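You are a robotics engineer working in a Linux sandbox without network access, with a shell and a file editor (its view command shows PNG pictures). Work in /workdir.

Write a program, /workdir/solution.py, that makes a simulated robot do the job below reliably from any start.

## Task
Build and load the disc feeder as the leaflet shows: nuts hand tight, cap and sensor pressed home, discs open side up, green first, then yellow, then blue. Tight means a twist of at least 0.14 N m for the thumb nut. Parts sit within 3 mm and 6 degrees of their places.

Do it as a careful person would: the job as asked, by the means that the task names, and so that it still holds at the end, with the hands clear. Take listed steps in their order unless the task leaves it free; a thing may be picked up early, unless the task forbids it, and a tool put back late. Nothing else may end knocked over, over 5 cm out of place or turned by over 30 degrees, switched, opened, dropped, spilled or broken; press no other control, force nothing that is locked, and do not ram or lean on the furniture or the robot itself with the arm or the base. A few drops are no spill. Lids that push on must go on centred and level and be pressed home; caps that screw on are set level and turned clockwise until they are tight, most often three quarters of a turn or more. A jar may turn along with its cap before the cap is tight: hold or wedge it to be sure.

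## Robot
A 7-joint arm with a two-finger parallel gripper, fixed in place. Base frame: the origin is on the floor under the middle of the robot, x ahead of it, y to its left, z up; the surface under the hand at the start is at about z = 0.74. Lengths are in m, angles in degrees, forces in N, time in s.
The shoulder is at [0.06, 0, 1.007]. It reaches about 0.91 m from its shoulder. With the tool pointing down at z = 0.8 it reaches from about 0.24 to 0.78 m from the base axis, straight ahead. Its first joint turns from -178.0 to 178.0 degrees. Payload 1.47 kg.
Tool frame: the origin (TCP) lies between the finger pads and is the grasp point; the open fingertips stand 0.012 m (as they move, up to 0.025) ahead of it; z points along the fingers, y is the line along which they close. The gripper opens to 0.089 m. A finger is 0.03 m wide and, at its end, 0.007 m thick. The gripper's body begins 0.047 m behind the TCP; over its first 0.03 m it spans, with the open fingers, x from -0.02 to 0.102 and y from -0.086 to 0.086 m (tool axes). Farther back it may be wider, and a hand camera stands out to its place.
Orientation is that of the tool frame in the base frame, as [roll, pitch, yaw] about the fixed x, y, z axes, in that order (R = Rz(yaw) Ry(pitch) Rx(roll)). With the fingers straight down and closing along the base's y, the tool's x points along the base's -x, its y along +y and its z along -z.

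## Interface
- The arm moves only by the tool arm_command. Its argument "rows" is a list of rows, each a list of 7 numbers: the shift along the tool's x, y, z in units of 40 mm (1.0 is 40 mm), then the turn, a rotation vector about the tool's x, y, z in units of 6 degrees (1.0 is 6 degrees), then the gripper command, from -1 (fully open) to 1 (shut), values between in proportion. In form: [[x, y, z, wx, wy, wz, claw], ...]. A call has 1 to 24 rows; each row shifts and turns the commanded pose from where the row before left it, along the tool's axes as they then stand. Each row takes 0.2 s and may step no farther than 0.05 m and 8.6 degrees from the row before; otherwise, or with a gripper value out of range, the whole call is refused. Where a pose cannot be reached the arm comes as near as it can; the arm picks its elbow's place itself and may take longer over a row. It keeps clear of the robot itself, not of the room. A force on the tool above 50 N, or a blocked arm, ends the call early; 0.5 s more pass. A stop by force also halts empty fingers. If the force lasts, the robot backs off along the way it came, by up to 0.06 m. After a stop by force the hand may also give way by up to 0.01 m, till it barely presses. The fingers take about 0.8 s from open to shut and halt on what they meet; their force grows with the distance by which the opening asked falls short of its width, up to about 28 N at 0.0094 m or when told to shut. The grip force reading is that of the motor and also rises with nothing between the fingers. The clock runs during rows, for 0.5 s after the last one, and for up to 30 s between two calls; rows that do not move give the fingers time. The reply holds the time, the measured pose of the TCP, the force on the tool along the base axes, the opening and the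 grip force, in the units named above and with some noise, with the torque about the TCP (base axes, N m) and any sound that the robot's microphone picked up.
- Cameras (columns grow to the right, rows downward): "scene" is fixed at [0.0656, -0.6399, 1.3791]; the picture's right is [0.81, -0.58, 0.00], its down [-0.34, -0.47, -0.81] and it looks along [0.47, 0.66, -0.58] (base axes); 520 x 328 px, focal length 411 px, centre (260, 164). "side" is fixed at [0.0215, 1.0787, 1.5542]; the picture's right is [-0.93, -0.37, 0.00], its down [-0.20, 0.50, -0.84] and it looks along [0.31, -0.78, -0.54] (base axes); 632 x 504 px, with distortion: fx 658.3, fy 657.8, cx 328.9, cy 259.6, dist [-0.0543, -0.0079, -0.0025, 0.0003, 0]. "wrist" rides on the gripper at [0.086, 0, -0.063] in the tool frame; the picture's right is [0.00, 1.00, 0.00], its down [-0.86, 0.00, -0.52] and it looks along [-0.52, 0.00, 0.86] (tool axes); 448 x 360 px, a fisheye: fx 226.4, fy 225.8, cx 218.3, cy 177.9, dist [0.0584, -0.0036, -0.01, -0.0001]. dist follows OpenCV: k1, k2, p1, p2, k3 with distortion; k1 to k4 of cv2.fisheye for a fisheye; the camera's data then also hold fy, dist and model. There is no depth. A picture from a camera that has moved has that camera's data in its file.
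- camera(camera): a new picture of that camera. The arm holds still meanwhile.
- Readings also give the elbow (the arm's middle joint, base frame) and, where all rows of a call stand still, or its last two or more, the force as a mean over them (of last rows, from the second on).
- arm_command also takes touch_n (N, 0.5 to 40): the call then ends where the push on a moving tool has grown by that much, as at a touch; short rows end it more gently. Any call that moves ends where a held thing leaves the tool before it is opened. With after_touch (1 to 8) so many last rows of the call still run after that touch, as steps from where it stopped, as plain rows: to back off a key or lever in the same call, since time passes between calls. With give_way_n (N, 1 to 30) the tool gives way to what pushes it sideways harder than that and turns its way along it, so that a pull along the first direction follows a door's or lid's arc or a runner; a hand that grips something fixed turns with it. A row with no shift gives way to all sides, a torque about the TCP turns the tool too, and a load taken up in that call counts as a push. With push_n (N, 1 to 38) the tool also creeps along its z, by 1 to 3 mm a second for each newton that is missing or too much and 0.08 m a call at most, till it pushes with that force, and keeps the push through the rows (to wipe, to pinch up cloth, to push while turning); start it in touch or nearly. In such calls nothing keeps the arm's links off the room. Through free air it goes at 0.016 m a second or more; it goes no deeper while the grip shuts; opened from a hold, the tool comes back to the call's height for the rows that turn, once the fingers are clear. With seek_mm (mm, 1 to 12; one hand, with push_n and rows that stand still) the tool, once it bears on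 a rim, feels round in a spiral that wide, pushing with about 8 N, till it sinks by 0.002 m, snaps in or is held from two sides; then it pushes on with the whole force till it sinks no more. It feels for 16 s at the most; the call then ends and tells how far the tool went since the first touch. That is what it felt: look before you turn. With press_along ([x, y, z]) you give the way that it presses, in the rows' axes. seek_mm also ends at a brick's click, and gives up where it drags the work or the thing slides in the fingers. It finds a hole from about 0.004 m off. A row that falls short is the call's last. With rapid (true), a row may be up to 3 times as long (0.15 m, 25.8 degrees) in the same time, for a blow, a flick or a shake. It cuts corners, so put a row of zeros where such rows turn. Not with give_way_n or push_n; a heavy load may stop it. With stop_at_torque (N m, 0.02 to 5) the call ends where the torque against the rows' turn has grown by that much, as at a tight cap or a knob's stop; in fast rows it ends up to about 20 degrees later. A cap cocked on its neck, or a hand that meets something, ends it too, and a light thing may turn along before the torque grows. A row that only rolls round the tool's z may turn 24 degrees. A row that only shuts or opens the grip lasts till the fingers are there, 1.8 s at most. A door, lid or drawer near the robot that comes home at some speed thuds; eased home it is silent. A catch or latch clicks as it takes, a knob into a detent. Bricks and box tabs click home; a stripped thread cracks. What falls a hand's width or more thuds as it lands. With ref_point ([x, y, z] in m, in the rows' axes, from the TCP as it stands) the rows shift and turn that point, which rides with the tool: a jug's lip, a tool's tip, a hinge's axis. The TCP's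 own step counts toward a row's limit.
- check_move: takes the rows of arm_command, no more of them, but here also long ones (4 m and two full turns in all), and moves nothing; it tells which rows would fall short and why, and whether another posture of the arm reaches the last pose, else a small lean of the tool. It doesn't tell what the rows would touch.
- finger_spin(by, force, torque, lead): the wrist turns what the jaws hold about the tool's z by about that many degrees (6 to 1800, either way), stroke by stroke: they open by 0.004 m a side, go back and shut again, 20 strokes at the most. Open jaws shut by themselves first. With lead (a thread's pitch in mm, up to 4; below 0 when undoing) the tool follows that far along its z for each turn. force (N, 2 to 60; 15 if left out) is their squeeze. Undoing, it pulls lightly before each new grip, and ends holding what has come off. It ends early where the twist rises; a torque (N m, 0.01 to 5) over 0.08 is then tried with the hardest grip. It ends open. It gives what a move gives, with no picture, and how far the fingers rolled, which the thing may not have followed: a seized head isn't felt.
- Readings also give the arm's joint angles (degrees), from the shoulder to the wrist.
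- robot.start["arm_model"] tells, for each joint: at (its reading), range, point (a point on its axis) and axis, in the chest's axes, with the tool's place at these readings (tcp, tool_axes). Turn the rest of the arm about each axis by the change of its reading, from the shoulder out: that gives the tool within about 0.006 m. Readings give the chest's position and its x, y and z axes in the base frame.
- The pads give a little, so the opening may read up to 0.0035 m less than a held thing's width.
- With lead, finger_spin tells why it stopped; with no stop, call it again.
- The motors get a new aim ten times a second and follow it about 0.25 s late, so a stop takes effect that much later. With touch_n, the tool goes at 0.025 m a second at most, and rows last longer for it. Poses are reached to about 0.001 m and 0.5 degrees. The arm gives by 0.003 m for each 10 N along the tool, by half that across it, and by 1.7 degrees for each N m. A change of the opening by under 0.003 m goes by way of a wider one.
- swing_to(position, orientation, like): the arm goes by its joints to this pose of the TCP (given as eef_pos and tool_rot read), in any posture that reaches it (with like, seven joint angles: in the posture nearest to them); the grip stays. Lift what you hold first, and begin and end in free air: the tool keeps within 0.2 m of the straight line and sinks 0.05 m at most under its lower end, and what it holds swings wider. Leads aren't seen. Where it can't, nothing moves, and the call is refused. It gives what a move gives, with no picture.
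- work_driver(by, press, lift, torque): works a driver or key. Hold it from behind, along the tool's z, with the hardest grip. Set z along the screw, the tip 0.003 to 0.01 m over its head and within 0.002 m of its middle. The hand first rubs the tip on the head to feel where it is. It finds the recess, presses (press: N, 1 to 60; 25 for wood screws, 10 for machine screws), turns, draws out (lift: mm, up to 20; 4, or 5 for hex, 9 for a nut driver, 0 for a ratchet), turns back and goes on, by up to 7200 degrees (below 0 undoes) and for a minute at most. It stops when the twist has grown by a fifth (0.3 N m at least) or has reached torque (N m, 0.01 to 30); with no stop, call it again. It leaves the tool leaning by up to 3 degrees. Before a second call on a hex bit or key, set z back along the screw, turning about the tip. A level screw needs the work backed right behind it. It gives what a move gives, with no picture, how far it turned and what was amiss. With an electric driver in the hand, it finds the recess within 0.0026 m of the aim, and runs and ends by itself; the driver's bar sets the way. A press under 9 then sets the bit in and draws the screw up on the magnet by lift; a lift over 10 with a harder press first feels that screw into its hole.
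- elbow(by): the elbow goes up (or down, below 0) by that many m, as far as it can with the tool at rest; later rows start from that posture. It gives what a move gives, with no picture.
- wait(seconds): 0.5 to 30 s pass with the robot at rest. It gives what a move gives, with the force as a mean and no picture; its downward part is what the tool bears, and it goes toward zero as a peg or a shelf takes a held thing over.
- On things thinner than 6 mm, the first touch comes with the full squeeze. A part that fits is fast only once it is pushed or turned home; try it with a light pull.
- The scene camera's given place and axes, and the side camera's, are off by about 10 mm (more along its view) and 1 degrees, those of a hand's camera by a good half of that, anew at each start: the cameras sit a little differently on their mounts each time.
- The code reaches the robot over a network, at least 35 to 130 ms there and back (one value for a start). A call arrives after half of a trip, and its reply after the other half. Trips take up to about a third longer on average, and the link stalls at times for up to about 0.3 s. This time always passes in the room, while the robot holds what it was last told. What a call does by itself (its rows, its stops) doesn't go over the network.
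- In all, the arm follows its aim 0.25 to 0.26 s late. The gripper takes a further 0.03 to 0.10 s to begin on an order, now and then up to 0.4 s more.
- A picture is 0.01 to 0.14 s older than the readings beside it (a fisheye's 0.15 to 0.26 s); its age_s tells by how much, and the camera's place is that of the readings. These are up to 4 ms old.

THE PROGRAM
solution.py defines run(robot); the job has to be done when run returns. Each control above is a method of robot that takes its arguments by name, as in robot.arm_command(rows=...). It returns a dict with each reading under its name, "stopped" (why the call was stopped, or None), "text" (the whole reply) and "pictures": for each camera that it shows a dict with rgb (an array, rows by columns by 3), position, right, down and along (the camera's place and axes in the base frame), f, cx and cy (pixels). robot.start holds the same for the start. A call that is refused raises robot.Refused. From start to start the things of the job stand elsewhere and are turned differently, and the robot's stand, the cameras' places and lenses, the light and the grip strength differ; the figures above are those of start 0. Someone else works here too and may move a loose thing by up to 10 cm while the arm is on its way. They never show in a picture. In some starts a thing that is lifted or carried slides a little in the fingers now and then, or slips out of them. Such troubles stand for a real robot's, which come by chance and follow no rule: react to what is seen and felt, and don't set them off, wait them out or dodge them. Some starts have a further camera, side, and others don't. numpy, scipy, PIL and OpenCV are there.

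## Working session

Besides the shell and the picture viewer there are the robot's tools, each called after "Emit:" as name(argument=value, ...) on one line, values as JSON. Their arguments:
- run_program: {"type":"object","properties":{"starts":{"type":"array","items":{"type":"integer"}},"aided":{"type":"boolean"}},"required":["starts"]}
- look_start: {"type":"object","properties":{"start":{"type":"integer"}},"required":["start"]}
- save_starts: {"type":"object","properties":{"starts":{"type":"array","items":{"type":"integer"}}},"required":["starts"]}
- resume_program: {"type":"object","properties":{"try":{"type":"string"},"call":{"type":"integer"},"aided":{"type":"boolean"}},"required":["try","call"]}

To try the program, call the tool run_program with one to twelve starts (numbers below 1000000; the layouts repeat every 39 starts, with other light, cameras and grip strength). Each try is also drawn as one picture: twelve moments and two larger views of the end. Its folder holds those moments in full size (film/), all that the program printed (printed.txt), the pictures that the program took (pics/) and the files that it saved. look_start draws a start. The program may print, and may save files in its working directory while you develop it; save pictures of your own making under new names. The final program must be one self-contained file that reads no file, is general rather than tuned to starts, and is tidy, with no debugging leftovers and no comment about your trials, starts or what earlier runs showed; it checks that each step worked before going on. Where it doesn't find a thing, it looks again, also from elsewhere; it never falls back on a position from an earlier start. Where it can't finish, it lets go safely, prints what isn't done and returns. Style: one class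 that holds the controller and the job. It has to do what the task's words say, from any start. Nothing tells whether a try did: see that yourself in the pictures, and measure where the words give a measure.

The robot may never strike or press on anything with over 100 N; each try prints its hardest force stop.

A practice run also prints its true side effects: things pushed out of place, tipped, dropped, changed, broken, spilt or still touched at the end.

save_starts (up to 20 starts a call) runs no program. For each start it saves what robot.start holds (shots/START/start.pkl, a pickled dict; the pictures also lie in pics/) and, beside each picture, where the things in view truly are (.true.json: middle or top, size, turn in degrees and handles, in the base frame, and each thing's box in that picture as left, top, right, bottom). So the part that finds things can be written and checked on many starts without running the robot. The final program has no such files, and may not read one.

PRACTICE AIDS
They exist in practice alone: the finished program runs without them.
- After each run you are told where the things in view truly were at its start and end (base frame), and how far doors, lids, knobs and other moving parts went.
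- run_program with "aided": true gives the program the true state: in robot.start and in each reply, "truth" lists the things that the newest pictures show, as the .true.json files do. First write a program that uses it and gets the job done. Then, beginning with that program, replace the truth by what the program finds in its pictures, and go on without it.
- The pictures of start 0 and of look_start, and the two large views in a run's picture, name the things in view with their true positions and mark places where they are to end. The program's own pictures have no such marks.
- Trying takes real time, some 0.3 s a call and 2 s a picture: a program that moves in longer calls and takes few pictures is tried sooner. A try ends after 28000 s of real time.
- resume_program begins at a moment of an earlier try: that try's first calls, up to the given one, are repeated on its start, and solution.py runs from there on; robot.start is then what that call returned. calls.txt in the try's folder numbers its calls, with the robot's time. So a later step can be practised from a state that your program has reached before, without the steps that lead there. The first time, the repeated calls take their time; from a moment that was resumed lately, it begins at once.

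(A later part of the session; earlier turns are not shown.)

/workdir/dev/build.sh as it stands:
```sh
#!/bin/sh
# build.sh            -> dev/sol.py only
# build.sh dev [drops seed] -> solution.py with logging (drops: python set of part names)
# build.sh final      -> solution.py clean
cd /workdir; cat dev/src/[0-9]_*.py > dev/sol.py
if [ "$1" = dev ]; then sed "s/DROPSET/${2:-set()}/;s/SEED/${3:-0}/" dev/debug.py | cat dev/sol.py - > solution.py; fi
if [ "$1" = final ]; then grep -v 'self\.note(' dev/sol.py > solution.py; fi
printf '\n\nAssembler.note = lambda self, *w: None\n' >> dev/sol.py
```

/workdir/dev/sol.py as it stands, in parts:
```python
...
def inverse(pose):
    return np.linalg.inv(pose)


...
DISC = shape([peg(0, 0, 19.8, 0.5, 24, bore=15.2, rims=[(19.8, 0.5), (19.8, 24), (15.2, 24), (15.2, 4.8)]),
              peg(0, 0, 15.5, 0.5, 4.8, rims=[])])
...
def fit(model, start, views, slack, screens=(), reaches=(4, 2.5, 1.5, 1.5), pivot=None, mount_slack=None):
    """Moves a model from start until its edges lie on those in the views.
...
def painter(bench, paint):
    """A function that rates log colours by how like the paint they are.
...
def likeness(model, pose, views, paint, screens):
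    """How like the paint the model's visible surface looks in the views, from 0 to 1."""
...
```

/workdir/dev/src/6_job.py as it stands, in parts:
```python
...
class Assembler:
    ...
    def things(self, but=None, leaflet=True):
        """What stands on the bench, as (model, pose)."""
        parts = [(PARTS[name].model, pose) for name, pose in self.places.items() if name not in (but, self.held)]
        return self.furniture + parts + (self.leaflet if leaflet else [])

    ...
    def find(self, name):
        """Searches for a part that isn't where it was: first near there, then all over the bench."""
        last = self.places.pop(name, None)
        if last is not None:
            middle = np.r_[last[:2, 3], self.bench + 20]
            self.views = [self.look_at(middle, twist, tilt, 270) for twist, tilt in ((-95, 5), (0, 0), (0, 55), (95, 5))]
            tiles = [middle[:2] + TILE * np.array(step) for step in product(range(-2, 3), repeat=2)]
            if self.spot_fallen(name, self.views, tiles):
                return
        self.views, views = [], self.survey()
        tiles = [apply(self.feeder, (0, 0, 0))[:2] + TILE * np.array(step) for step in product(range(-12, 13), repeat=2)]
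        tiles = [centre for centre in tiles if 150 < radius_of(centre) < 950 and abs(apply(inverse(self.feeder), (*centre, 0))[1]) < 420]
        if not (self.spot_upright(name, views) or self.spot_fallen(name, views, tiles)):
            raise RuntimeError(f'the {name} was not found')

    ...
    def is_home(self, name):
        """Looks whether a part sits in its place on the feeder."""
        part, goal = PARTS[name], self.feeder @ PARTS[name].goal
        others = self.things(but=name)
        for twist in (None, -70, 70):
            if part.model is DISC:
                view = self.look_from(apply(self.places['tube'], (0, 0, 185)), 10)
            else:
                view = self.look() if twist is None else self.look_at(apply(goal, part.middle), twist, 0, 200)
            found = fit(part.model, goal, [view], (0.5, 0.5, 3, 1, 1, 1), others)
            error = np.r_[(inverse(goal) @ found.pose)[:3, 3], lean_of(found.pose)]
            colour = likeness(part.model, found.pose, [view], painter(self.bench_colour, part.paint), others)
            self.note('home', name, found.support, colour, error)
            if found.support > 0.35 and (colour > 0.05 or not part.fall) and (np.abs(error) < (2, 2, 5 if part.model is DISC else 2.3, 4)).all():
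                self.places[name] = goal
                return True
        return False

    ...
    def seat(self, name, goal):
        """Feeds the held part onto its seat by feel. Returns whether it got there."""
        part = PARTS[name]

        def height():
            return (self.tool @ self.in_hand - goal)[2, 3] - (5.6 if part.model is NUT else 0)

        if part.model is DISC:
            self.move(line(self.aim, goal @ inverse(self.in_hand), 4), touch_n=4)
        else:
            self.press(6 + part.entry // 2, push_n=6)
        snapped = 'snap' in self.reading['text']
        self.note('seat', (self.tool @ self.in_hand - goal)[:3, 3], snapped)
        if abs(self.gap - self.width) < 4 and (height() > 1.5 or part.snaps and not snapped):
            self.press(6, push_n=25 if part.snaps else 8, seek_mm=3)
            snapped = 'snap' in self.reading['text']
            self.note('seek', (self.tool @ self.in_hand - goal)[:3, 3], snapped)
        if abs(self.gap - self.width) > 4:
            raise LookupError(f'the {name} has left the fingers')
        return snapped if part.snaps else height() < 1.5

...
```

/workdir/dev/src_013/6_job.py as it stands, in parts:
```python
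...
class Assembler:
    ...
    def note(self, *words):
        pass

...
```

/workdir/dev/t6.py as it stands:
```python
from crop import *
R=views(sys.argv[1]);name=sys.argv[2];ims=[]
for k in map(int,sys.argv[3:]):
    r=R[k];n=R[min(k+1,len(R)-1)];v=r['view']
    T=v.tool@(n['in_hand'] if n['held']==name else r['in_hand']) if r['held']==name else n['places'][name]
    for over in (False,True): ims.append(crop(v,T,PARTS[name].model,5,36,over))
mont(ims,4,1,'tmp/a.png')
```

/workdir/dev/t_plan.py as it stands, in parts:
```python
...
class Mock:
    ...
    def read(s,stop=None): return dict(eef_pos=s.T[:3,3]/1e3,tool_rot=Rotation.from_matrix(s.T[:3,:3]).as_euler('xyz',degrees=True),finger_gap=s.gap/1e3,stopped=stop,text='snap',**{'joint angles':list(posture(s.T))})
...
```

View /workdir/tmp/a.png

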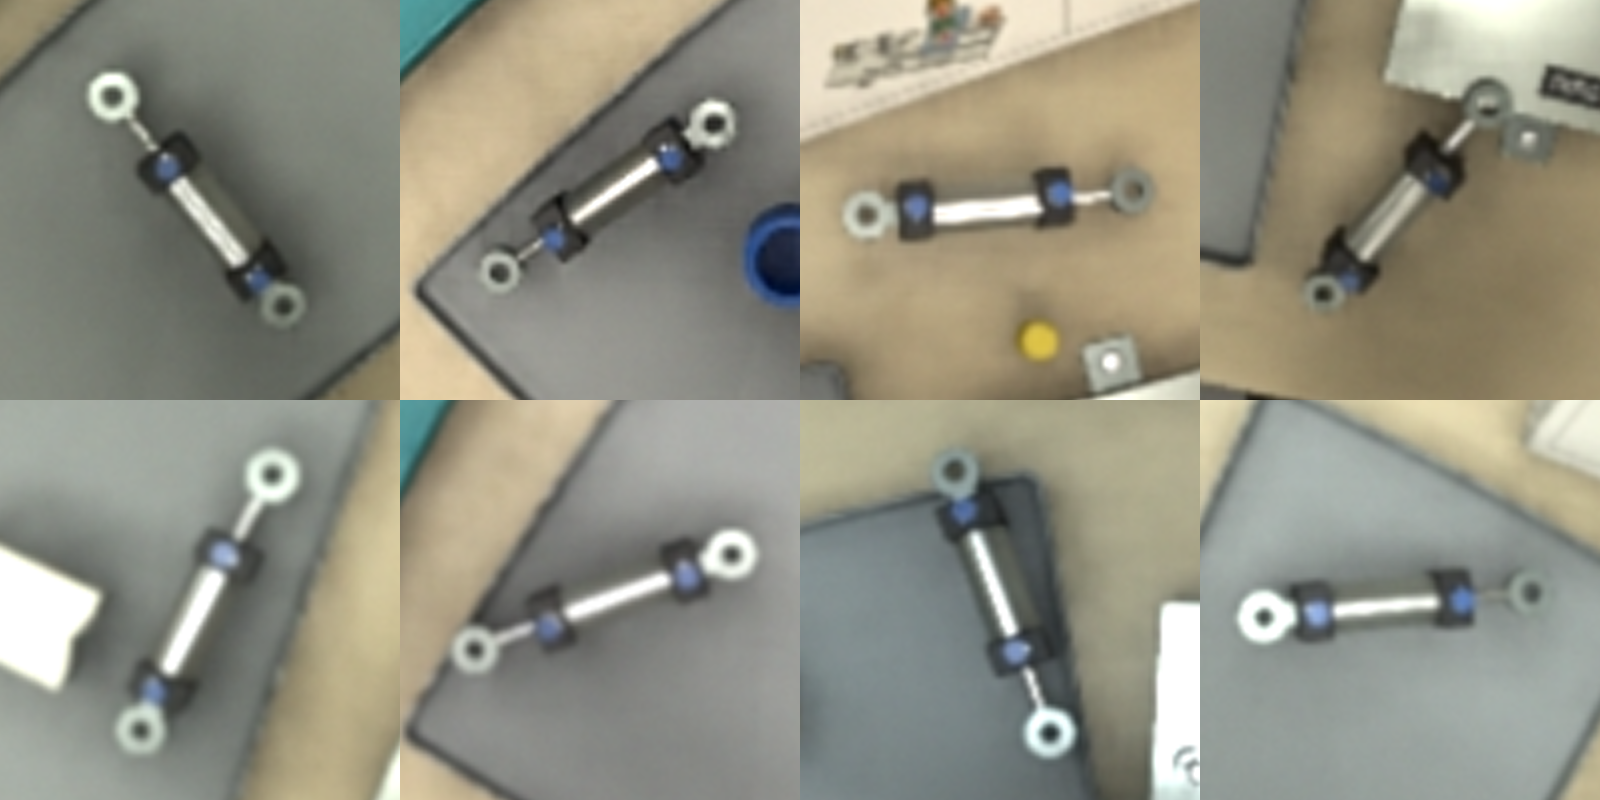

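```bash
cd /workdir && OMP_NUM_THREADS=1 python3 dev/t6.py 019_start6 cap 38 39 40 41 42 43
```

```text
(no output)
```

View /workdir/tmp/a.png

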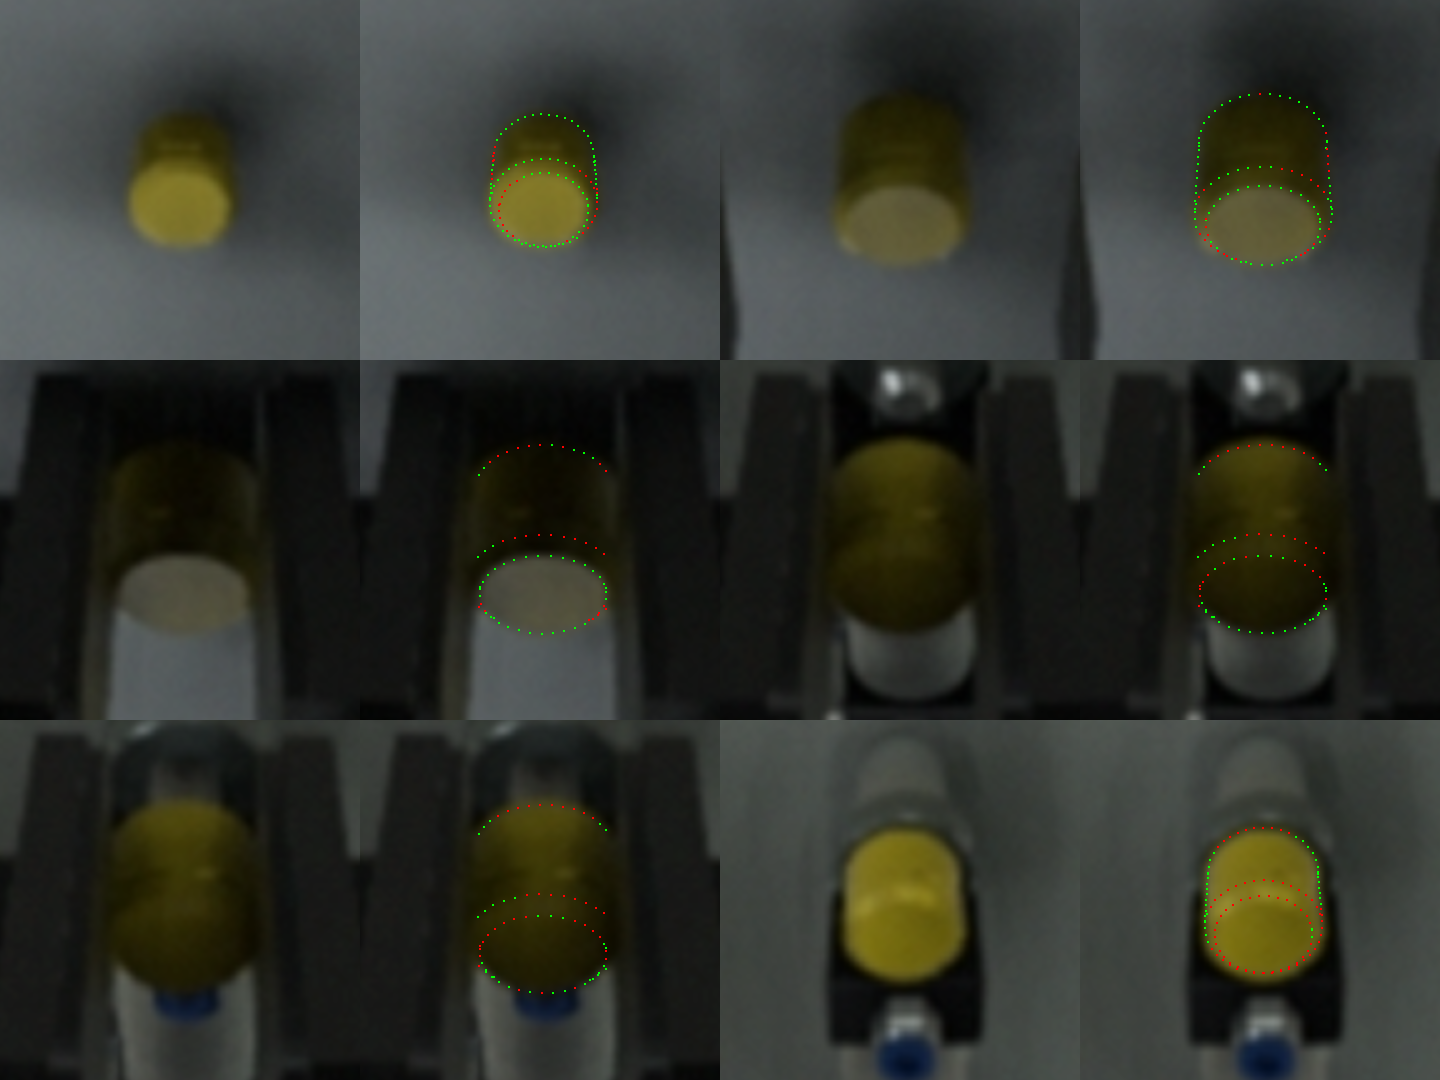

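```bash
cd /workdir && python3 - <<'E'
import re
p='dev/src/6_job.py';s=open(p).read()
def rep(a,b):
    global s
    assert s.count(a)==1,(s.count(a),a)
    s=s.replace(a,b)
rep("""        others = self.things(but=name)
        for twist in (None, -70, 70):""","""        least, depth = (0.5, 5) if part.model is DISC else (0.35, 3)
        for twist in (None, -70, 70):""")
rep("""            found = fit(part.model, goal, [view], (0.5, 0.5, 3, 1, 1, 1), others)
""","""            found = fit(part.model, goal, [view], (0.5, 0.5, 3, 1, 1, 1), self.things(but=name))
""")
rep("""            colour = likeness(part.model, found.pose, [view], painter(self.bench_colour, part.paint), others)
            self.note('home', name, found.support, colour, error)
            if found.support > 0.35 and (colour > 0.05 or not part.fall) and (np.abs(error) < (2, 2, 5 if part.model is DISC else 2.3, 4)).all():
""","""            self.note('home', name, found.support, error)
            if found.support > least and (np.abs(error) < (2, 2, depth, 4)).all():
""")
rep("((-95, 5), (0, 0), (0, 55), (95, 5))","((-95, 5), (0, 0), (0, 35), (95, 5))")
rep("self.note('seat', (self.tool @ self.in_hand - goal)[:3, 3], snapped)","self.note('seat', (self.in_hand - inverse(self.tool) @ goal)[:3, 3] * (1, 1, -1), snapped)")
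rep("self.note('seek', (self.tool @ self.in_hand - goal)[:3, 3], snapped)","self.note('seek', (self.in_hand - inverse(self.tool) @ goal)[:3, 3] * (1, 1, -1), snapped)")
open(p,'w').write(s)
E
cat > dev/sum.sh <<'E'
#!/bin/sh
# short account of runs: sum.sh 013
for d in /workdir/runs/$1*; do echo "== $(basename $d) $(tail -1 $d/log.txt) calls $(grep -c '^[0-9]' $d/log.txt) maxdev $(grep -o 'dev [0-9]*' $d/log.txt | cut -d' ' -f2 | sort -n | tail -3 | tr '\n' ' ') seeks $(grep -c '# seek' $d/log.txt)"; grep "STOP\|REFUSED\|Error\|MISHAP\|FATAL\|FORCED\|SHORT\|# park\|# fallen\|heard: [^s]" $d/log.txt | grep -v "rose to the torque\|it sank and bears" | sed 's/; the commanded.*//;s/ F \[[^]]*\]//;s/ J \[[^]]*\]//;s/  */ /g' | cut -c1-${2:-170} | head -${3:-14}; done
E
dev/build.sh dev
```

```text
(no output)
```

Emit:
run_program(starts=[9,34,12,37,27,1])

```text
start 9: the program ran to its end; ended at 1085 s after 507 calls; force stops 0; side effects: none; picture: runs/020_start9/film.png
truly, at the start (base frame, m): pusher block middle [0.18, 0.648, 0.763], turned -50.0 degrees; air cylinder middle [0.251, 0.617, 0.761], turned 40.0 degrees; magazine bridge middle [0.609, 0.219, 0.752], turned -153.0 degrees; magazine tube middle [0.777, 0.487, 0.78], turned 20.0 degrees; test disc middle [0.27, 0.426, 0.752], turned 119.0 degrees; test disc middle [0.215, 0.781, 0.756], turned -92.0 degrees; test disc middle [0.111, 0.457, 0.752], turned -16.0 degrees; light sensor middle [0.685, 0.118, 0.757], turned -92.0 degrees; thumb nut middle [0.542, 0.119, 0.75], turned -103.0 degrees; thumb nut middle [0.339, 0.364, 0.746], turned -111.0 degrees; pivot cap middle [0.056, 0.54, 0.748], turned -125.0 degrees; kitting tray middle [0.199, 0.651, 0.746], turned -41.0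 degrees
truly, at the end (base frame, m): pusher block middle [0.429, 0.453, 0.773], turned -45.0 degrees; air cylinder middle [0.376, 0.506, 0.787], turned -45.0 degrees; magazine bridge middle [0.47, 0.411, 0.789], turned -45.0 degrees; magazine tube middle [0.471, 0.412, 0.827], turned 34.0 degrees; test disc middle [0.472, 0.411, 0.766], turned 99.0 degrees; test disc middle [0.47, 0.412, 0.79], turned -153.0 degrees; test disc middle [0.471, 0.411, 0.814], turned -59.0 degrees; light sensor middle [0.551, 0.395, 0.771], turned -45.0 degrees; thumb nut middle [0.436, 0.376, 0.803], turned -115.0 degrees; thumb nut middle [0.505, 0.445, 0.803], turned -130.0 degrees; pivot cap middle [0.335, 0.546, 0.794], turned 99.0 degrees; kitting tray middle [0.607, 0.221, 0.746], turned -45.0 degrees; leaflet middle [0.538, 0.719, 0.873], turned -42.0 degrees; kitting tray middle [0.199, 0.651, 0.746], turned -41.0 degrees
second nut: stopped in row 1: the held thing left the tool; the commanded pose is now the measured one
yellow disc: the yellow disc lies otherwise than it seemed
The feeder is built and loaded.

start 34: the program ran to its end; ended at 1537 s after 821 calls; force stops 1, the hardest at 50 N; side effects: none; picture: runs/020_start34/film.png
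truly, at the start (base frame, m): pusher block middle [0.267, 0.326, 0.759], turned 150.0 degrees; air cylinder middle [0.434, 0.754, 0.757], turned 99.0 degrees; magazine bridge middle [0.431, 0.224, 0.748], turned 40.0 degrees; magazine tube middle [0.612, 0.374, 0.78], turned -70.0 degrees; test disc middle [0.205, 0.599, 0.756], turned -107.0 degrees; test disc middle [0.436, 0.621, 0.752], turned -97.0 degrees; test disc middle [0.269, 0.474, 0.756], turned -69.0 degrees; light sensor middle [0.809, 0.223, 0.757], turned -32.0 degrees; thumb nut middle [0.603, 0.03, 0.75], turned 30.0 degrees; thumb nut middle [0.306, 0.232, 0.746], turned 144.0 degrees; pivot cap middle [0.165, 0.461, 0.751], turned -116.0 degrees; kitting tray middle [0.216, 0.528, 0.746], turned -49.0 degrees; kitting tray middle [0.626, 0.116, 0.746], turned -55.0 degrees; leaflet middle [0.703, 0.514, 0.873], turned -49.0 degrees
truly, at the end (base frame, m): pusher block middle [0.464, 0.347, 0.773], turned -45.0 degrees; air cylinder middle [0.411, 0.4, 0.787], turned -45.0 degrees; magazine bridge middle [0.506, 0.305, 0.789], turned -45.0 degrees; magazine tube middle [0.506, 0.305, 0.827], turned -90.0 degrees; test disc middle [0.506, 0.304, 0.766], turned -153.0 degrees; test disc middle [0.505, 0.304, 0.79], turned -127.0 degrees; test disc middle [0.505, 0.306, 0.814], turned -95.0 degrees; light sensor middle [0.586, 0.289, 0.771], turned -45.0 degrees; thumb nut middle [0.471, 0.27, 0.803], turned 72.0 degrees; thumb nut middle [0.54, 0.339, 0.803], turned 112.0 degrees; pivot cap middle [0.371, 0.44, 0.794], turned -114.0 degrees; kitting tray middle [0.626, 0.116, 0.746], turned -55.0 degrees; leaflet middle [0.703, 0.514, 0.873], turned -49.0 degrees; kitting tray middle [0.216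, 0.528, 0.746], turned -49.0 degrees
sensor: the sensor lies otherwise than it seemed
cap: the cap lies otherwise than it seemed
cap: the cap lies otherwise than it seemed
cap: the force on the tool passed its limit at 50 N (the readings are from after the stop); the commanded pose is now the measured one
cap: the cap lies otherwise than it seemed
tube: the tube is not where it was
The feeder is built and loaded.

start 12: the program ran to its end; ended at 3529 s after 1958 calls; force stops 1, the hardest at 50 N; side effects: df tube on the floor; picture: runs/020_start12/film.png
truly, at the start (base frame, m): pusher block middle [0.338, 0.197, 0.759], turned 69.0 degrees; air cylinder middle [0.394, 0.433, 0.761], turned -114.0 degrees; magazine bridge middle [0.684, 0.083, 0.752], turned -42.0 degrees; magazine tube middle [0.583, -0.129, 0.78], turned 75.0 degrees; test disc middle [0.642, 0.265, 0.752], turned -104.0 degrees; test disc middle [0.282, 0.477, 0.756], turned -95.0 degrees; test disc middle [0.433, 0.593, 0.752], turned 6.0 degrees; light sensor middle [0.883, 0.148, 0.757], turned -102.0 degrees; thumb nut middle [0.438, 0.042, 0.746], turned -12.0 degrees; thumb nut middle [0.805, 0.158, 0.746], turned 29.0 degrees; pivot cap middle [0.403, 0.136, 0.748], turned 61.0 degrees; kitting tray middle [0.283, 0.402, 0.746], turned -33.0 degrees; linen tray middle [0.08, 0.582, 0.755], turned -45.0 degrees
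truly, at the end (base frame, m): pusher block middle [0.499, 0.24, 0.773], turned -44.0 degrees; air cylinder middle [0.446, 0.293, 0.787], turned -45.0 degrees; magazine bridge middle [0.541, 0.199, 0.789], turned -45.0 degrees; magazine tube middle [0.304, -0.363, 0.025], turned 134.0 degrees; test disc middle [0.642, 0.265, 0.752], turned -104.0 degrees; test disc middle [0.29, 0.473, 0.756], turned -96.0 degrees; test disc middle [0.433, 0.593, 0.752], turned 6.0 degrees; light sensor middle [0.622, 0.183, 0.771], turned -45.0 degrees; thumb nut middle [0.506, 0.164, 0.803], turned 20.0 degrees; thumb nut middle [0.576, 0.233, 0.803], turned 28.0 degrees; pivot cap middle [0.406, 0.334, 0.794], turned -60.0 degrees; grey sock middle [-0.2, 0.798, 0.745], its own corners (two of the hem, then the upper outer ends) [[-0.259, 0.975, 0.748], [-0.275, 0.759, 0.744], [-0.084, 0.641, 0.744], [-0.049, 0.708, 0.748]], the middle of its top edge [-0.205, 0.828, 0.744], 100% lying open; grey sock middle [-0.11, 0.89, 0.745], its own corners (two of the hem, then the upper outer ends) [[-0.163, 1.068, 0.748], [-0.186, 0.853, 0.744], [0.0, 0.729, 0.744], [0.038, 0.794, 0.748]], the middle of its top edge [-0.114, 0.919, 0.744], 100% lying open; linen tray middle [0.08, 0.582, 0.755], turned -45.0 degrees
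pusher: the pusher is not where it was
sensor: the sensor is not where it was
sensor: the fingers met something on the way to the sensor
sensor: the sensor lies otherwise than it seemed
sensor: the sensor lies otherwise than it seemed
sensor: the sensor lies otherwise than it seemed
bridge: the bridge is not where it was
cap: stopped in row 9: the held thing left the tool; the commanded pose is now the measured one
cap: the force on the tool passed its limit at 50 N (the readings are from after the stop); the commanded pose is now the measured one
cap: the cap lies otherwise than it seemed
cap: the cap lies otherwise than it seemed
cap: the cap lies otherwise than it seemed
first nut: the fingers met something on the way to the first nut
first nut: the fingers met something on the way to the first nut
tube: the tube is not where it was
tube: the tube is not where it was
tube: the tube is not where it was
tube: the tube is not where it was
tube: the tube is not where it was
tube: the tube is not where it was
tube: the tube is not where it was
tube: the tube is not where it was
tube: the tube is not where it was
tube: the tube is not where it was
tube: the tube is not where it was
tube: the tube is not where it was
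tube: the tube is not where it was
tube: the tube is not where it was
tube: the tube is not where it was
tube: the tube is not where it was
Stopped: the tube could not be fitted. Not fitted: tube, green disc, yellow disc, blue disc.

start 37: the program ran to its end; ended at 424 s after 253 calls; force stops 0; side effects: none; picture: runs/020_start37/film.png
truly, at the start (base frame, m): pusher block middle [0.541, 0.361, 0.759], turned -108.0 degrees; air cylinder middle [0.38, 0.13, 0.757], turned -122.0 degrees; magazine bridge middle [0.689, -0.054, 0.752], turned 136.0 degrees; magazine tube middle [0.767, 0.146, 0.78], turned 117.0 degrees; test disc middle [0.716, 0.208, 0.752], turned 126.0 degrees; test disc middle [0.405, 0.457, 0.756], turned -48.0 degrees; test disc middle [0.66, 0.261, 0.752], turned -114.0 degrees; light sensor middle [0.784, -0.06, 0.761], turned -1.0 degrees; thumb nut middle [0.5, 0.008, 0.746], turned 26.0 degrees; thumb nut middle [0.892, 0.052, 0.746], turned 24.0 degrees; pivot cap middle [0.534, 0.541, 0.748], turned 57.0 degrees
truly, at the end (base frame, m): pusher block middle [0.57, 0.169, 0.773], turned -44.0 degrees; air cylinder middle [0.517, 0.223, 0.787], turned -45.0 degrees; magazine bridge middle [0.612, 0.128, 0.789], turned 135.0 degrees; magazine tube middle [0.767, 0.146, 0.78], turned 117.0 degrees; test disc middle [0.716, 0.208, 0.752], turned 126.0 degrees; test disc middle [0.405, 0.457, 0.756], turned -48.0 degrees; test disc middle [0.66, 0.261, 0.752], turned -114.0 degrees; light sensor middle [0.692, 0.112, 0.771], turned -45.0 degrees; thumb nut middle [0.5, 0.008, 0.746], turned 26.0 degrees; thumb nut middle [0.892, 0.052, 0.746], turned 24.0 degrees; pivot cap middle [0.477, 0.263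, 0.794], turned -33.0 degrees; kitting tray middle [0.755, -0.051, 0.746], turned -45.0 degrees; leaflet middle [0.799, 0.354, 0.873], turned -50.0 degrees
sensor: the sensor lies otherwise than it seemed
Stopped: the hand has no room to grip the first nut. Not fitted: first nut, second nut, tube, green disc, yellow disc, blue disc.

start 27: the program ran to its end; ended at 1025 s after 678 calls; force stops 0; side effects: none; picture: runs/020_start27/film.png
truly, at the start (base frame, m): pusher block middle [0.443, 0.471, 0.763], turned 131.0 degrees; air cylinder middle [0.263, 0.161, 0.757], turned -51.0 degrees; magazine bridge middle [0.445, -0.197, 0.752], turned 21.0 degrees; magazine tube middle [0.327, -0.204, 0.784], turned -171.0 degrees; test disc middle [0.546, 0.267, 0.752], turned 158.0 degrees; test disc middle [0.702, 0.421, 0.752], turned 84.0 degrees; test disc middle [0.297, 0.274, 0.752], turned -122.0 degrees; light sensor middle [0.215, -0.199, 0.757], turned -97.0 degrees; thumb nut middle [0.673, -0.219, 0.746], turned 25.0 degrees; thumb nut middle [0.251, 0.021, 0.746], turned -165.0 degrees; pivot cap middle [0.298, 0.447, 0.751], turned -115.0 degrees; leaflet middle [0.74, 0.06, 0.873], turned -102.0 degrees; kitting tray middle [0.398, -0.17, 0.746], turned -90.0 degrees
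truly, at the end (base frame, m): pusher block middle [0.423, 0.117, 0.773], turned -90.0 degrees; air cylinder middle [0.423, 0.192, 0.787], turned -90.0 degrees; magazine bridge middle [0.422, 0.058, 0.789], turned 90.0 degrees; magazine tube middle [0.327, -0.204, 0.784], turned -171.0 degrees; test disc middle [0.546, 0.267, 0.752], turned 158.0 degrees; test disc middle [0.702, 0.421, 0.752], turned 84.0 degrees; test disc middle [0.297, 0.274, 0.752], turned -122.0 degrees; light sensor middle [0.469, -0.01, 0.771], turned -90.0 degrees; thumb nut middle [0.673, -0.219, 0.746], turned 25.0 degrees; thumb nut middle [0.251, 0.021, 0.746], turned -165.0 degrees; pivot cap middle [0.429, 0.406, 0.752], turned -69.0 degrees; kitting tray middle [0.378, 0.419, 0.746], turned -94.0 degrees; linen tray middle [0.368, 0.655, 0.755], turned -90.0 degrees
cap: the cap lies otherwise than it seemed
cap: the cap lies otherwise than it seemed
cap: the cap lies otherwise than it seemed
cap: the cap lies otherwise than it seemed
cap: the cap lies otherwise than it seemed
cap: the cap is not where it was
Stopped: the cap could not be fitted. Not fitted: cap, first nut, second nut, tube, green disc, yellow disc, blue disc.

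start 1: the program ran to its end; ended at 1606 s after 842 calls; force stops 0; side effects: none; picture: runs/020_start1/film.png
truly, at the start (base frame, m): pusher block middle [0.254, 0.226, 0.759], turned -45.0 degrees; air cylinder middle [0.353, 0.449, 0.761], turned 175.0 degrees; magazine bridge middle [0.543, 0.029, 0.748], turned 169.0 degrees; magazine tube middle [0.253, 0.068, 0.78], turned 45.0 degrees; test disc middle [0.668, 0.341, 0.752], turned -102.0 degrees; test disc middle [0.477, 0.364, 0.756], turned 143.0 degrees; test disc middle [0.399, 0.38, 0.756], turned -163.0 degrees; light sensor middle [0.341, -0.171, 0.761], turned 83.0 degrees; thumb nut middle [0.442, -0.289, 0.746], turned -105.0 degrees; thumb nut middle [0.299, -0.213, 0.75], turned 28.0 degrees; pivot cap middle [0.615, 0.338, 0.748], turned 119.0 degrees; kitting tray middle [0.394, 0.381, 0.746], turned -89.0 degrees; linen tray middle [0.368, 0.655, 0.755], turned -90.0 degrees; leaflet middle [0.734, 0.056, 0.873], turned -82.0 degrees
truly, at the end (base frame, m): pusher block middle [0.423, 0.117, 0.773], turned -90.0 degrees; air cylinder middle [0.423, 0.193, 0.787], turned -90.0 degrees; magazine bridge middle [0.423, 0.058, 0.789], turned 90.0 degrees; magazine tube middle [0.424, 0.058, 0.827], turned 40.0 degrees; test disc middle [0.668, 0.341, 0.752], turned -102.0 degrees; test disc middle [0.477, 0.364, 0.756], turned 143.0 degrees; test disc middle [0.399, 0.38, 0.756], turned -163.0 degrees; light sensor middle [0.469, -0.01, 0.771], turned -90.0 degrees; thumb nut middle [0.472, 0.058, 0.803], turned -21.0 degrees; thumb nut middle [0.374, 0.058, 0.803], turned 54.0 degrees; pivot cap middle [0.423, 0.249, 0.794], turned 162.0 degrees; leaflet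 middle [0.734, 0.056, 0.873], turned -82.0 degrees; kitting tray middle [0.394, 0.381, 0.746], turned -89.0 degrees
cap: the cap lies otherwise than it seemed
cap: the cap lies otherwise than it seemed
cap: the cap lies otherwise than it seemed
cap: the cap lies otherwise than it seemed
cap: the cap lies otherwise than it seemed
tube: the tube is not where it was
green disc: the arm fell short
green disc: the arm fell short
green disc: the arm fell short
green disc: the arm fell short
green disc: the arm fell short
green disc: the arm fell short
green disc: the arm fell short
green disc: the arm fell short
green disc: the arm fell short
green disc: the arm fell short
green disc: the arm fell short
green disc: the arm fell short
green disc: the arm fell short
green disc: the arm fell short
green disc: the arm fell short
green disc: the arm fell short
Stopped: the green disc could not be fitted. Not fitted: green disc, yellow disc, blue disc.
```

```bash
cd /workdir; for s in 27; do sed -n '/== install cap/,$p' runs/020_start$s/log.txt | sed 's/ F \[[^]]*\]//;s/  */ /g' | cut -c1-230 | head -70; done
```

```text
== install cap cpu 65
151 follow<travel<hover 15 [299.3 451.6 834.9] gap 89.0 J [ 21 24 44 117 -23 48 18] 
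152 align<hover<pick [300.6 452.1 838.4] gap 89.0 J [ 61 18 2 117 -1 46 2] dev 16 dz -14
 view 38 inspect<pick<install
 # settle cap 0.67 16.74 rival 0.62 24.94 lean 0.00 180.00 [ 0.32 -0.61 0.01]
 # newest 0.61
 # grip [-10. -0. 13.89] [ -0. -0. 150.] 16.00 20 twist -1.86 lean 0.00
155 follow<travel<pick 4 [303.5 455.1 792.7] gap 35.9 J [ 60 23 2 117 -1 40 3] 
 view 39 inspect<pick<install
 # settle cap 0.65 22.29 rival 0.69 22.65 lean 178.47 0.00 [-0.57 -1.04 -1.97]
 # newest 0.66
158 align<pick<install [304. 455.9 791.6] gap 35.9 J [ 59 24 2 116 0 41 1] dev 0 dz -0
159 pick<install<work 3 {'touch_n': 6} [302.9 455.6 770.1] gap 35.9 J [ 59 26 2 117 0 38 2] 
160 set_fingers<pick<install 2 [302.9 455.5 770.1] gap 15.9 J [ 59 26 2 117 0 38 2] 
 view 40 pick<install<_install2
 # gripped 0.43 [-0.98 0.07 0.02] [-0.55 0.05 0. ]
163 pick<install<work 4 {'touch_n': 14} [303.3 456.7 782.3] gap 15.9 J [ 59 25 2 116 0 40 2] 
164 follow<travel<park 1 [303.5 456.6 782.1] gap 15.9 J [ 59 25 2 116 0 40 2] 
165 align<follow<travel [303.1 445.2 785.7] gap 15.9 J [ 56 19 5 130 3 20 -4] dev 2 dz -1
166 align<follow<travel [303.6 434.4 787.1] gap 15.9 J [ 45 17 17 141 13 0 -17] dev 5 dz -2
167 align<follow<travel [301.6 424.8 787.2] gap 15.9 J [ 34 20 18 149 -20 -21 5] dev 14 dz -2
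168 align<follow<travel [302. 414.7 785.6] gap 15.9 J [ 29 28 20 153 -20 -42 -4] dev 3 dz -2
169 align<follow<travel [301.7 404.1 784.6] gap 15.9 J [ 21 41 21 153 -26 -61 -12] dev 3 dz -2
170 align<follow<travel [301.2 402.2 791.1] gap 15.9 J [ 20 43 21 153 -29 -64 -13] dev 0 dz -0
171 align<follow<travel [301.3 402.3 791.1] gap 15.9 J [ 20 43 21 153 -29 -64 -13] dev 0 dz -0
 view 41 check_hold<park<install
 # hold 0.57 [ 0.42 -0.06 -0.23] [-0. -0. -0.] <
 # hold 0.57 [ 0.65 -0.09 -0.36] [-0.06 -0.5 0.03] 
 # park [301.13 401.81 773.08] lean 61.12 part lean 118.88
174 park<install<work 5 {'touch_n': 3} [301.4 401.5 772.3] gap 15.9 J [ 21 47 20 151 -29 -66 -15] 
175 set_fingers<release<park 2 [301.4 401.5 772.2] gap 29.7 J [ 21 47 20 151 -29 -66 -15] 
176 release<park<install 3 [298. 384.1 782.8] gap 29.7 J [ 19 44 19 155 -31 -67 -15] 
177 follow<travel<hover 3 [296.7 384.1 870.4] gap 89.1 J [ 13 21 25 161 -36 -56 0] 
178 align<follow<travel [298.8 391.5 875.2] gap 89.1 J [ 4 10 33 157 -49 -35 18] dev 7 dz 0
179 align<follow<travel [300.3 399.4 875.4] gap 89.1 J [ 66 -3 -3 146 86 10 -92] dev 114 dz -11
180 align<follow<travel [302.1 407.6 875.2] gap 89.1 J [ 62 -2 -2 144 36 16 -48] dev 5 dz 0
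181 align<follow<travel [303.2 414.7 873.7] gap 89.1 J [ 60 2 -2 135 12 30 -28] dev 7 dz 0
182 align<follow<travel [304.4 423.1 870.5] gap 89.1 J [ 62 9 -2 124 2 45 -20] dev 3 dz -1
183 align<follow<travel [305.2 424.9 869.9] gap 89.1 J [ 62 11 -2 121 0 48 -19] dev 0 dz -0
184 align<follow<travel [305.3 424.6 840.1] gap 89.1 J [ 62 14 -2 122 0 44 -19] dev 0 dz -0
 view 42 inspect<pick<install
 # settle cap 0.68 20.85 rival 0.62 17.97 lean 85.78 94.26 [-8.88 -3.33 -2.55]
 # newest 0.68
 # grip [-17.28 0. 21.73] [ 0. 94.22 0. ] 16.00 20 twist 15.21 lean 0.00
187 follow<travel<pick 4 [296. 420.9 792.9] gap 35.4 J [ 59 18 2 126 -1 36 -14] 
 view 43 inspect<pick<install
 # settle cap 0.59 20.04 rival 0.55 20.50 lean 87.25 90.00 [0.07 0.12 0.63]
 # newest 0.57
190 align<pick<install [297. 422.7 793.2] gap 35.4 J [ 59 19 2 123 -1 39 -14] dev 0 dz -0
191 pick<install<work 3 {'touch_n': 6} [297.2 422. 771.1] gap 35.4 J [ 59 22 2 124 -2 36 -14] 
192 set_fingers<pick<install 2 [297.2 421.9 771.1] gap 16.1 J [ 59 22 2 124 -2 36 -14] 
 view 44 pick<install<_install2
 # gripped 0.33 [-0.35 -0.04 0.01] [ 0.15 0.05 -0.05]
195 pick<install<work 4 {'touch_n': 14} [297. 421.1 782.6] gap 16.1 J [ 59 20 2 124 -2 38 -14] 
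196 follow<travel<park 1 [297. 421.1 782.4] gap 16.1 J [ 59 20 2 124 -2 38 -14] 
197 align<follow<travel [296.8 418.2 786.1] gap 16.1 J [ 56 15 4 135 4 20 -16] dev 3 dz -1
198 align<follow<travel [296.4 414.3 787.9] gap 16.1 J [ 47 14 14 145 16 0 -25] dev 5 dz -1
199 align<follow<travel [296.7 411.7 787.8] gap 16.1 J [ 47 17 9 152 -10 -23 -1] dev 11 dz -2
200 align<follow<travel [295.8 407.9 786.9] gap 16.1 J [ 50 25 7 156 -4 -46 -4] dev 4 dz -2
201 align<follow<travel [296.4 405. 787.2] gap 16.1 J [ 60 37 -1 155 -2 -70 0] dev 3 dz -2
202 align<follow<travel [296.1 403.8 791.7] gap 16.1 J [ 60 39 -1 155 0 -75 1] dev 0 dz -0
203 align<follow<travel [296. 403.9 791.7] gap 16.1 J [ 59 39 0 155 0 -75 0] dev 0 dz -0
 view 45 check_hold<park<install
 # hold 0.52 [ 1.2 0.01 -0.69] [-0. -0. -0.] <
 # hold 0.58 [ 1.43 0.02 -1.34] [-0. -2.37 -0.01] 
206 follow<travel<park 1 [296. 403.9 791.7] gap 16.1 J [ 59 39 0 155 0 -75 0] 
207 align<follow<travel [315.1 404.1 789.6] gap 16.1 J [ 56 40 1 153 0 -73 -1] dev 0 dz -0
208 align<follow<travel [315.4 404. 789.9] gap 16.1 J [ 56 40 1 153 0 -73 -1] dev 0 dz -0
 # park [315.69 404.13 771.96] lean 60.00 part lean 25.78
209 park<install<work 5 {'touch_n': 3} [315.4 403.9 771.1] gap 16.1 J [ 56 44 1 151 0 -76 -1] STOP stopped in row 5: the force on the tool changed by as much as was asked; the commanded pose now lies on the row's line, as far alon
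```

```bash
cd /workdir && dev/sum.sh 020_start12 200 40; grep -n "== install\|# spot\|# leaflet" runs/020_start12/log.txt | cut -c1-150
```

```text
== 020_start12 cpu 890.95 calls 1285 maxdev 72 73 187  seeks 4
 # MISHAP pusher the pusher is not where it was
 # fallen pusher [((0.78), 75, (0.6), ([320., 146., 752.]), 0), ((0.78), 75, (0.6), ([320., 146., 752.]), 0), ((0.78), 75, (0.6), ([320., 146., 752.]), 0)]
161 align<follow<travel [747.7 21. 792.6] gap 32.2 dev 1 dz -0 heard: thud
 # park [663.49 -43.25 782.38] lean 45.00 part lean 0.23
172 park<install<work 5 {'touch_n': 3} [664.9 -43.1 791.4] gap 32.2 STOP stopped in row 5: the force on the tool changed by as much as was asked
 # MISHAP sensor the sensor is not where it was
 # fallen sensor [((0.84), 42, (0.77), ([651., -41., 754.]), 90), ((0.84), 43, (0.76), ([651., -41., 754.]), 90), ((0.84), 43, (0.76), ([651., -41., 754.]), 90)]
 # park [654.58 -30.6 774. ] lean 60.00 part lean 10.05
238 park<install<work 5 {'touch_n': 3} [654.4 -30. 774. ] gap 32.1 STOP stopped in row 5: the force on the tool changed by as much as was asked
 # MISHAP sensor the fingers met something on the way to the sensor
 # fallen sensor [((0.82), 40, (0.65), ([669., -41., 761.]), 0), ((0.75), 41, (0.62), ([669., -41., 761.]), 180), ((0.75), 41, (0.62), ([669., -41., 761.]), 180)]
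 # park [317.09 395.43 785.74] lean 0.00 part lean 0.68
321 park<install<work 5 {'touch_n': 3} [313.7 390.8 786.4] gap 32.2 STOP stopped in row 5: the force on the tool changed by as much as was asked
 # MISHAP sensor the sensor lies otherwise than it seemed
 # fallen sensor [((0.88), 48, (0.58), ([312., 390., 761.]), 0), ((0.88), 48, (0.58), ([312., 390., 761.]), 0), ((0.84), 49, (0.56), ([312., 390., 761.]), 180)]
 # MISHAP sensor the sensor lies otherwise than it seemed
 # fallen sensor [((0.89), 48, (0.59), ([313., 390., 761.]), 0), ((0.85), 50, (0.57), ([313., 390., 761.]), 180), ((0.85), 50, (0.57), ([313., 390., 761.]), 180)]
 # MISHAP sensor the sensor lies otherwise than it seemed
 # fallen sensor [((0.8), 47, (0.59), ([313., 390., 762.]), 89), ((0.8), 47, (0.59), ([313., 390., 762.]), 89), ((0.79), 47, (0.58), ([313., 390., 762.]), 89)]
 # park [323.67 397.91 770.45] lean 60.00 part lean 98.87
 # park [321.05 394.21 770.64] lean 60.00 part lean 9.90
488 park<install<work 5 {'touch_n': 3} [321.9 394.7 772.2] gap 32.0 STOP stopped in row 5: the force on the tool changed by as much as was asked
 # MISHAP bridge the bridge is not where it was
 # fallen bridge [((0.86), 136, (0.74), ([562., 15., 752.]), 0), ((0.86), 136, (0.74), ([562., 15., 752.]), 0), ((0.86), 136, (0.74), ([562., 15., 752.]), 0)]
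591 follow<travel<bring 19 [417.5 209.8 792.7] gap 3.2 STOP stopped in row 9: the held thing left the tool
 # MISHAP cap stopped in row 9: the held thing left the tool
595 follow<travel<hover 24 [431.7 167.9 931. ] gap 89.2 heard: thud
 # fallen cap [((0.84), 18, (0.5), ([413., 191., 747.]), 180), ((0.83), 18, (0.5), ([413., 191., 747.]), 180), ((0.83), 18, (0.5), ([413., 191., 747.]), 180)]
636 swing_to REFUSED it found no way there; nothing moved
638 align<follow<travel [344.8 296.5 782.6] gap 15.8 STOP the force on the tool passed its limit at 50 N (the readings are from after the stop)
 # MISHAP cap the force on the tool passed its limit at 50 N (the readings are from after the stop)
 # park [319.08 376.47 773.88] lean 64.34 part lean 118.91
 # park [314.34 380.78 772.72] lean 61.12 part lean 118.88
 # park [323.8 397.95 781.36] lean 60.00 part lean 23.79
 # MISHAP cap the cap lies otherwise than it seemed
 # fallen cap [((0.62), 10, (0.53), ([328., 403., 750.]), 176), ((0.62), 10, (0.53), ([328., 403., 750.]), 176), ((0.55), 9, (0.51), ([328., 403., 751.]), 180)]
 # park [314.83 381.97 774.74] lean 61.12 part lean 118.88
 # park [323.97 405.69 772.35] lean 7.50 part lean 17.53
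829 park<install<work 5 {'touch_n': 3} [323.7 406.2 772.6] gap 15.5 STOP stopped in row 5: the force on the tool changed by as much as was asked
 # MISHAP cap the cap lies otherwise than it seemed
25:  # leaflet 0.46 [-26.9  297.41   0.12]
35:  # leaflet 0.48 [-27.18 296.9    0.05]
36:  # spot pusher [0.73 0.15 0.12]
37:  # spot cylinder [0.3  0.07 0.09]
38:  # spot sensor [0.57 0.12]
39:  # spot bridge [0.69]
40:  # spot cap [0.42]
41:  # spot green disc [0.46]
42:  # spot yellow disc [0.56]
43:  # spot blue disc [0.59]
44:  # spot first nut [0.48 0.56 0.08 0.13]
45:  # spot second nut [0.48 0.08 0.13]
46:  # spot tube [0.4  0.08 0.06]
47:== install pusher cpu 43
104:== install cylinder cpu 76
136:== install sensor cpu 93
594:== install bridge cpu 280
659:== install cap cpu 324
1118:== install first nut cpu 443
1245:== install second nut cpu 475
1289:== install tube cpu 479
1346:  # spot tube [0.1  0.05 0.05 0.03]
1569:  # spot tube [0.07 0.02]
1623:  # spot tube [0.08 0.05 0.02]
1800:  # spot tube [0.09 0.05]
1877:  # spot tube [0.08 0.04]
2053:  # spot tube [0.07 0.06]
```

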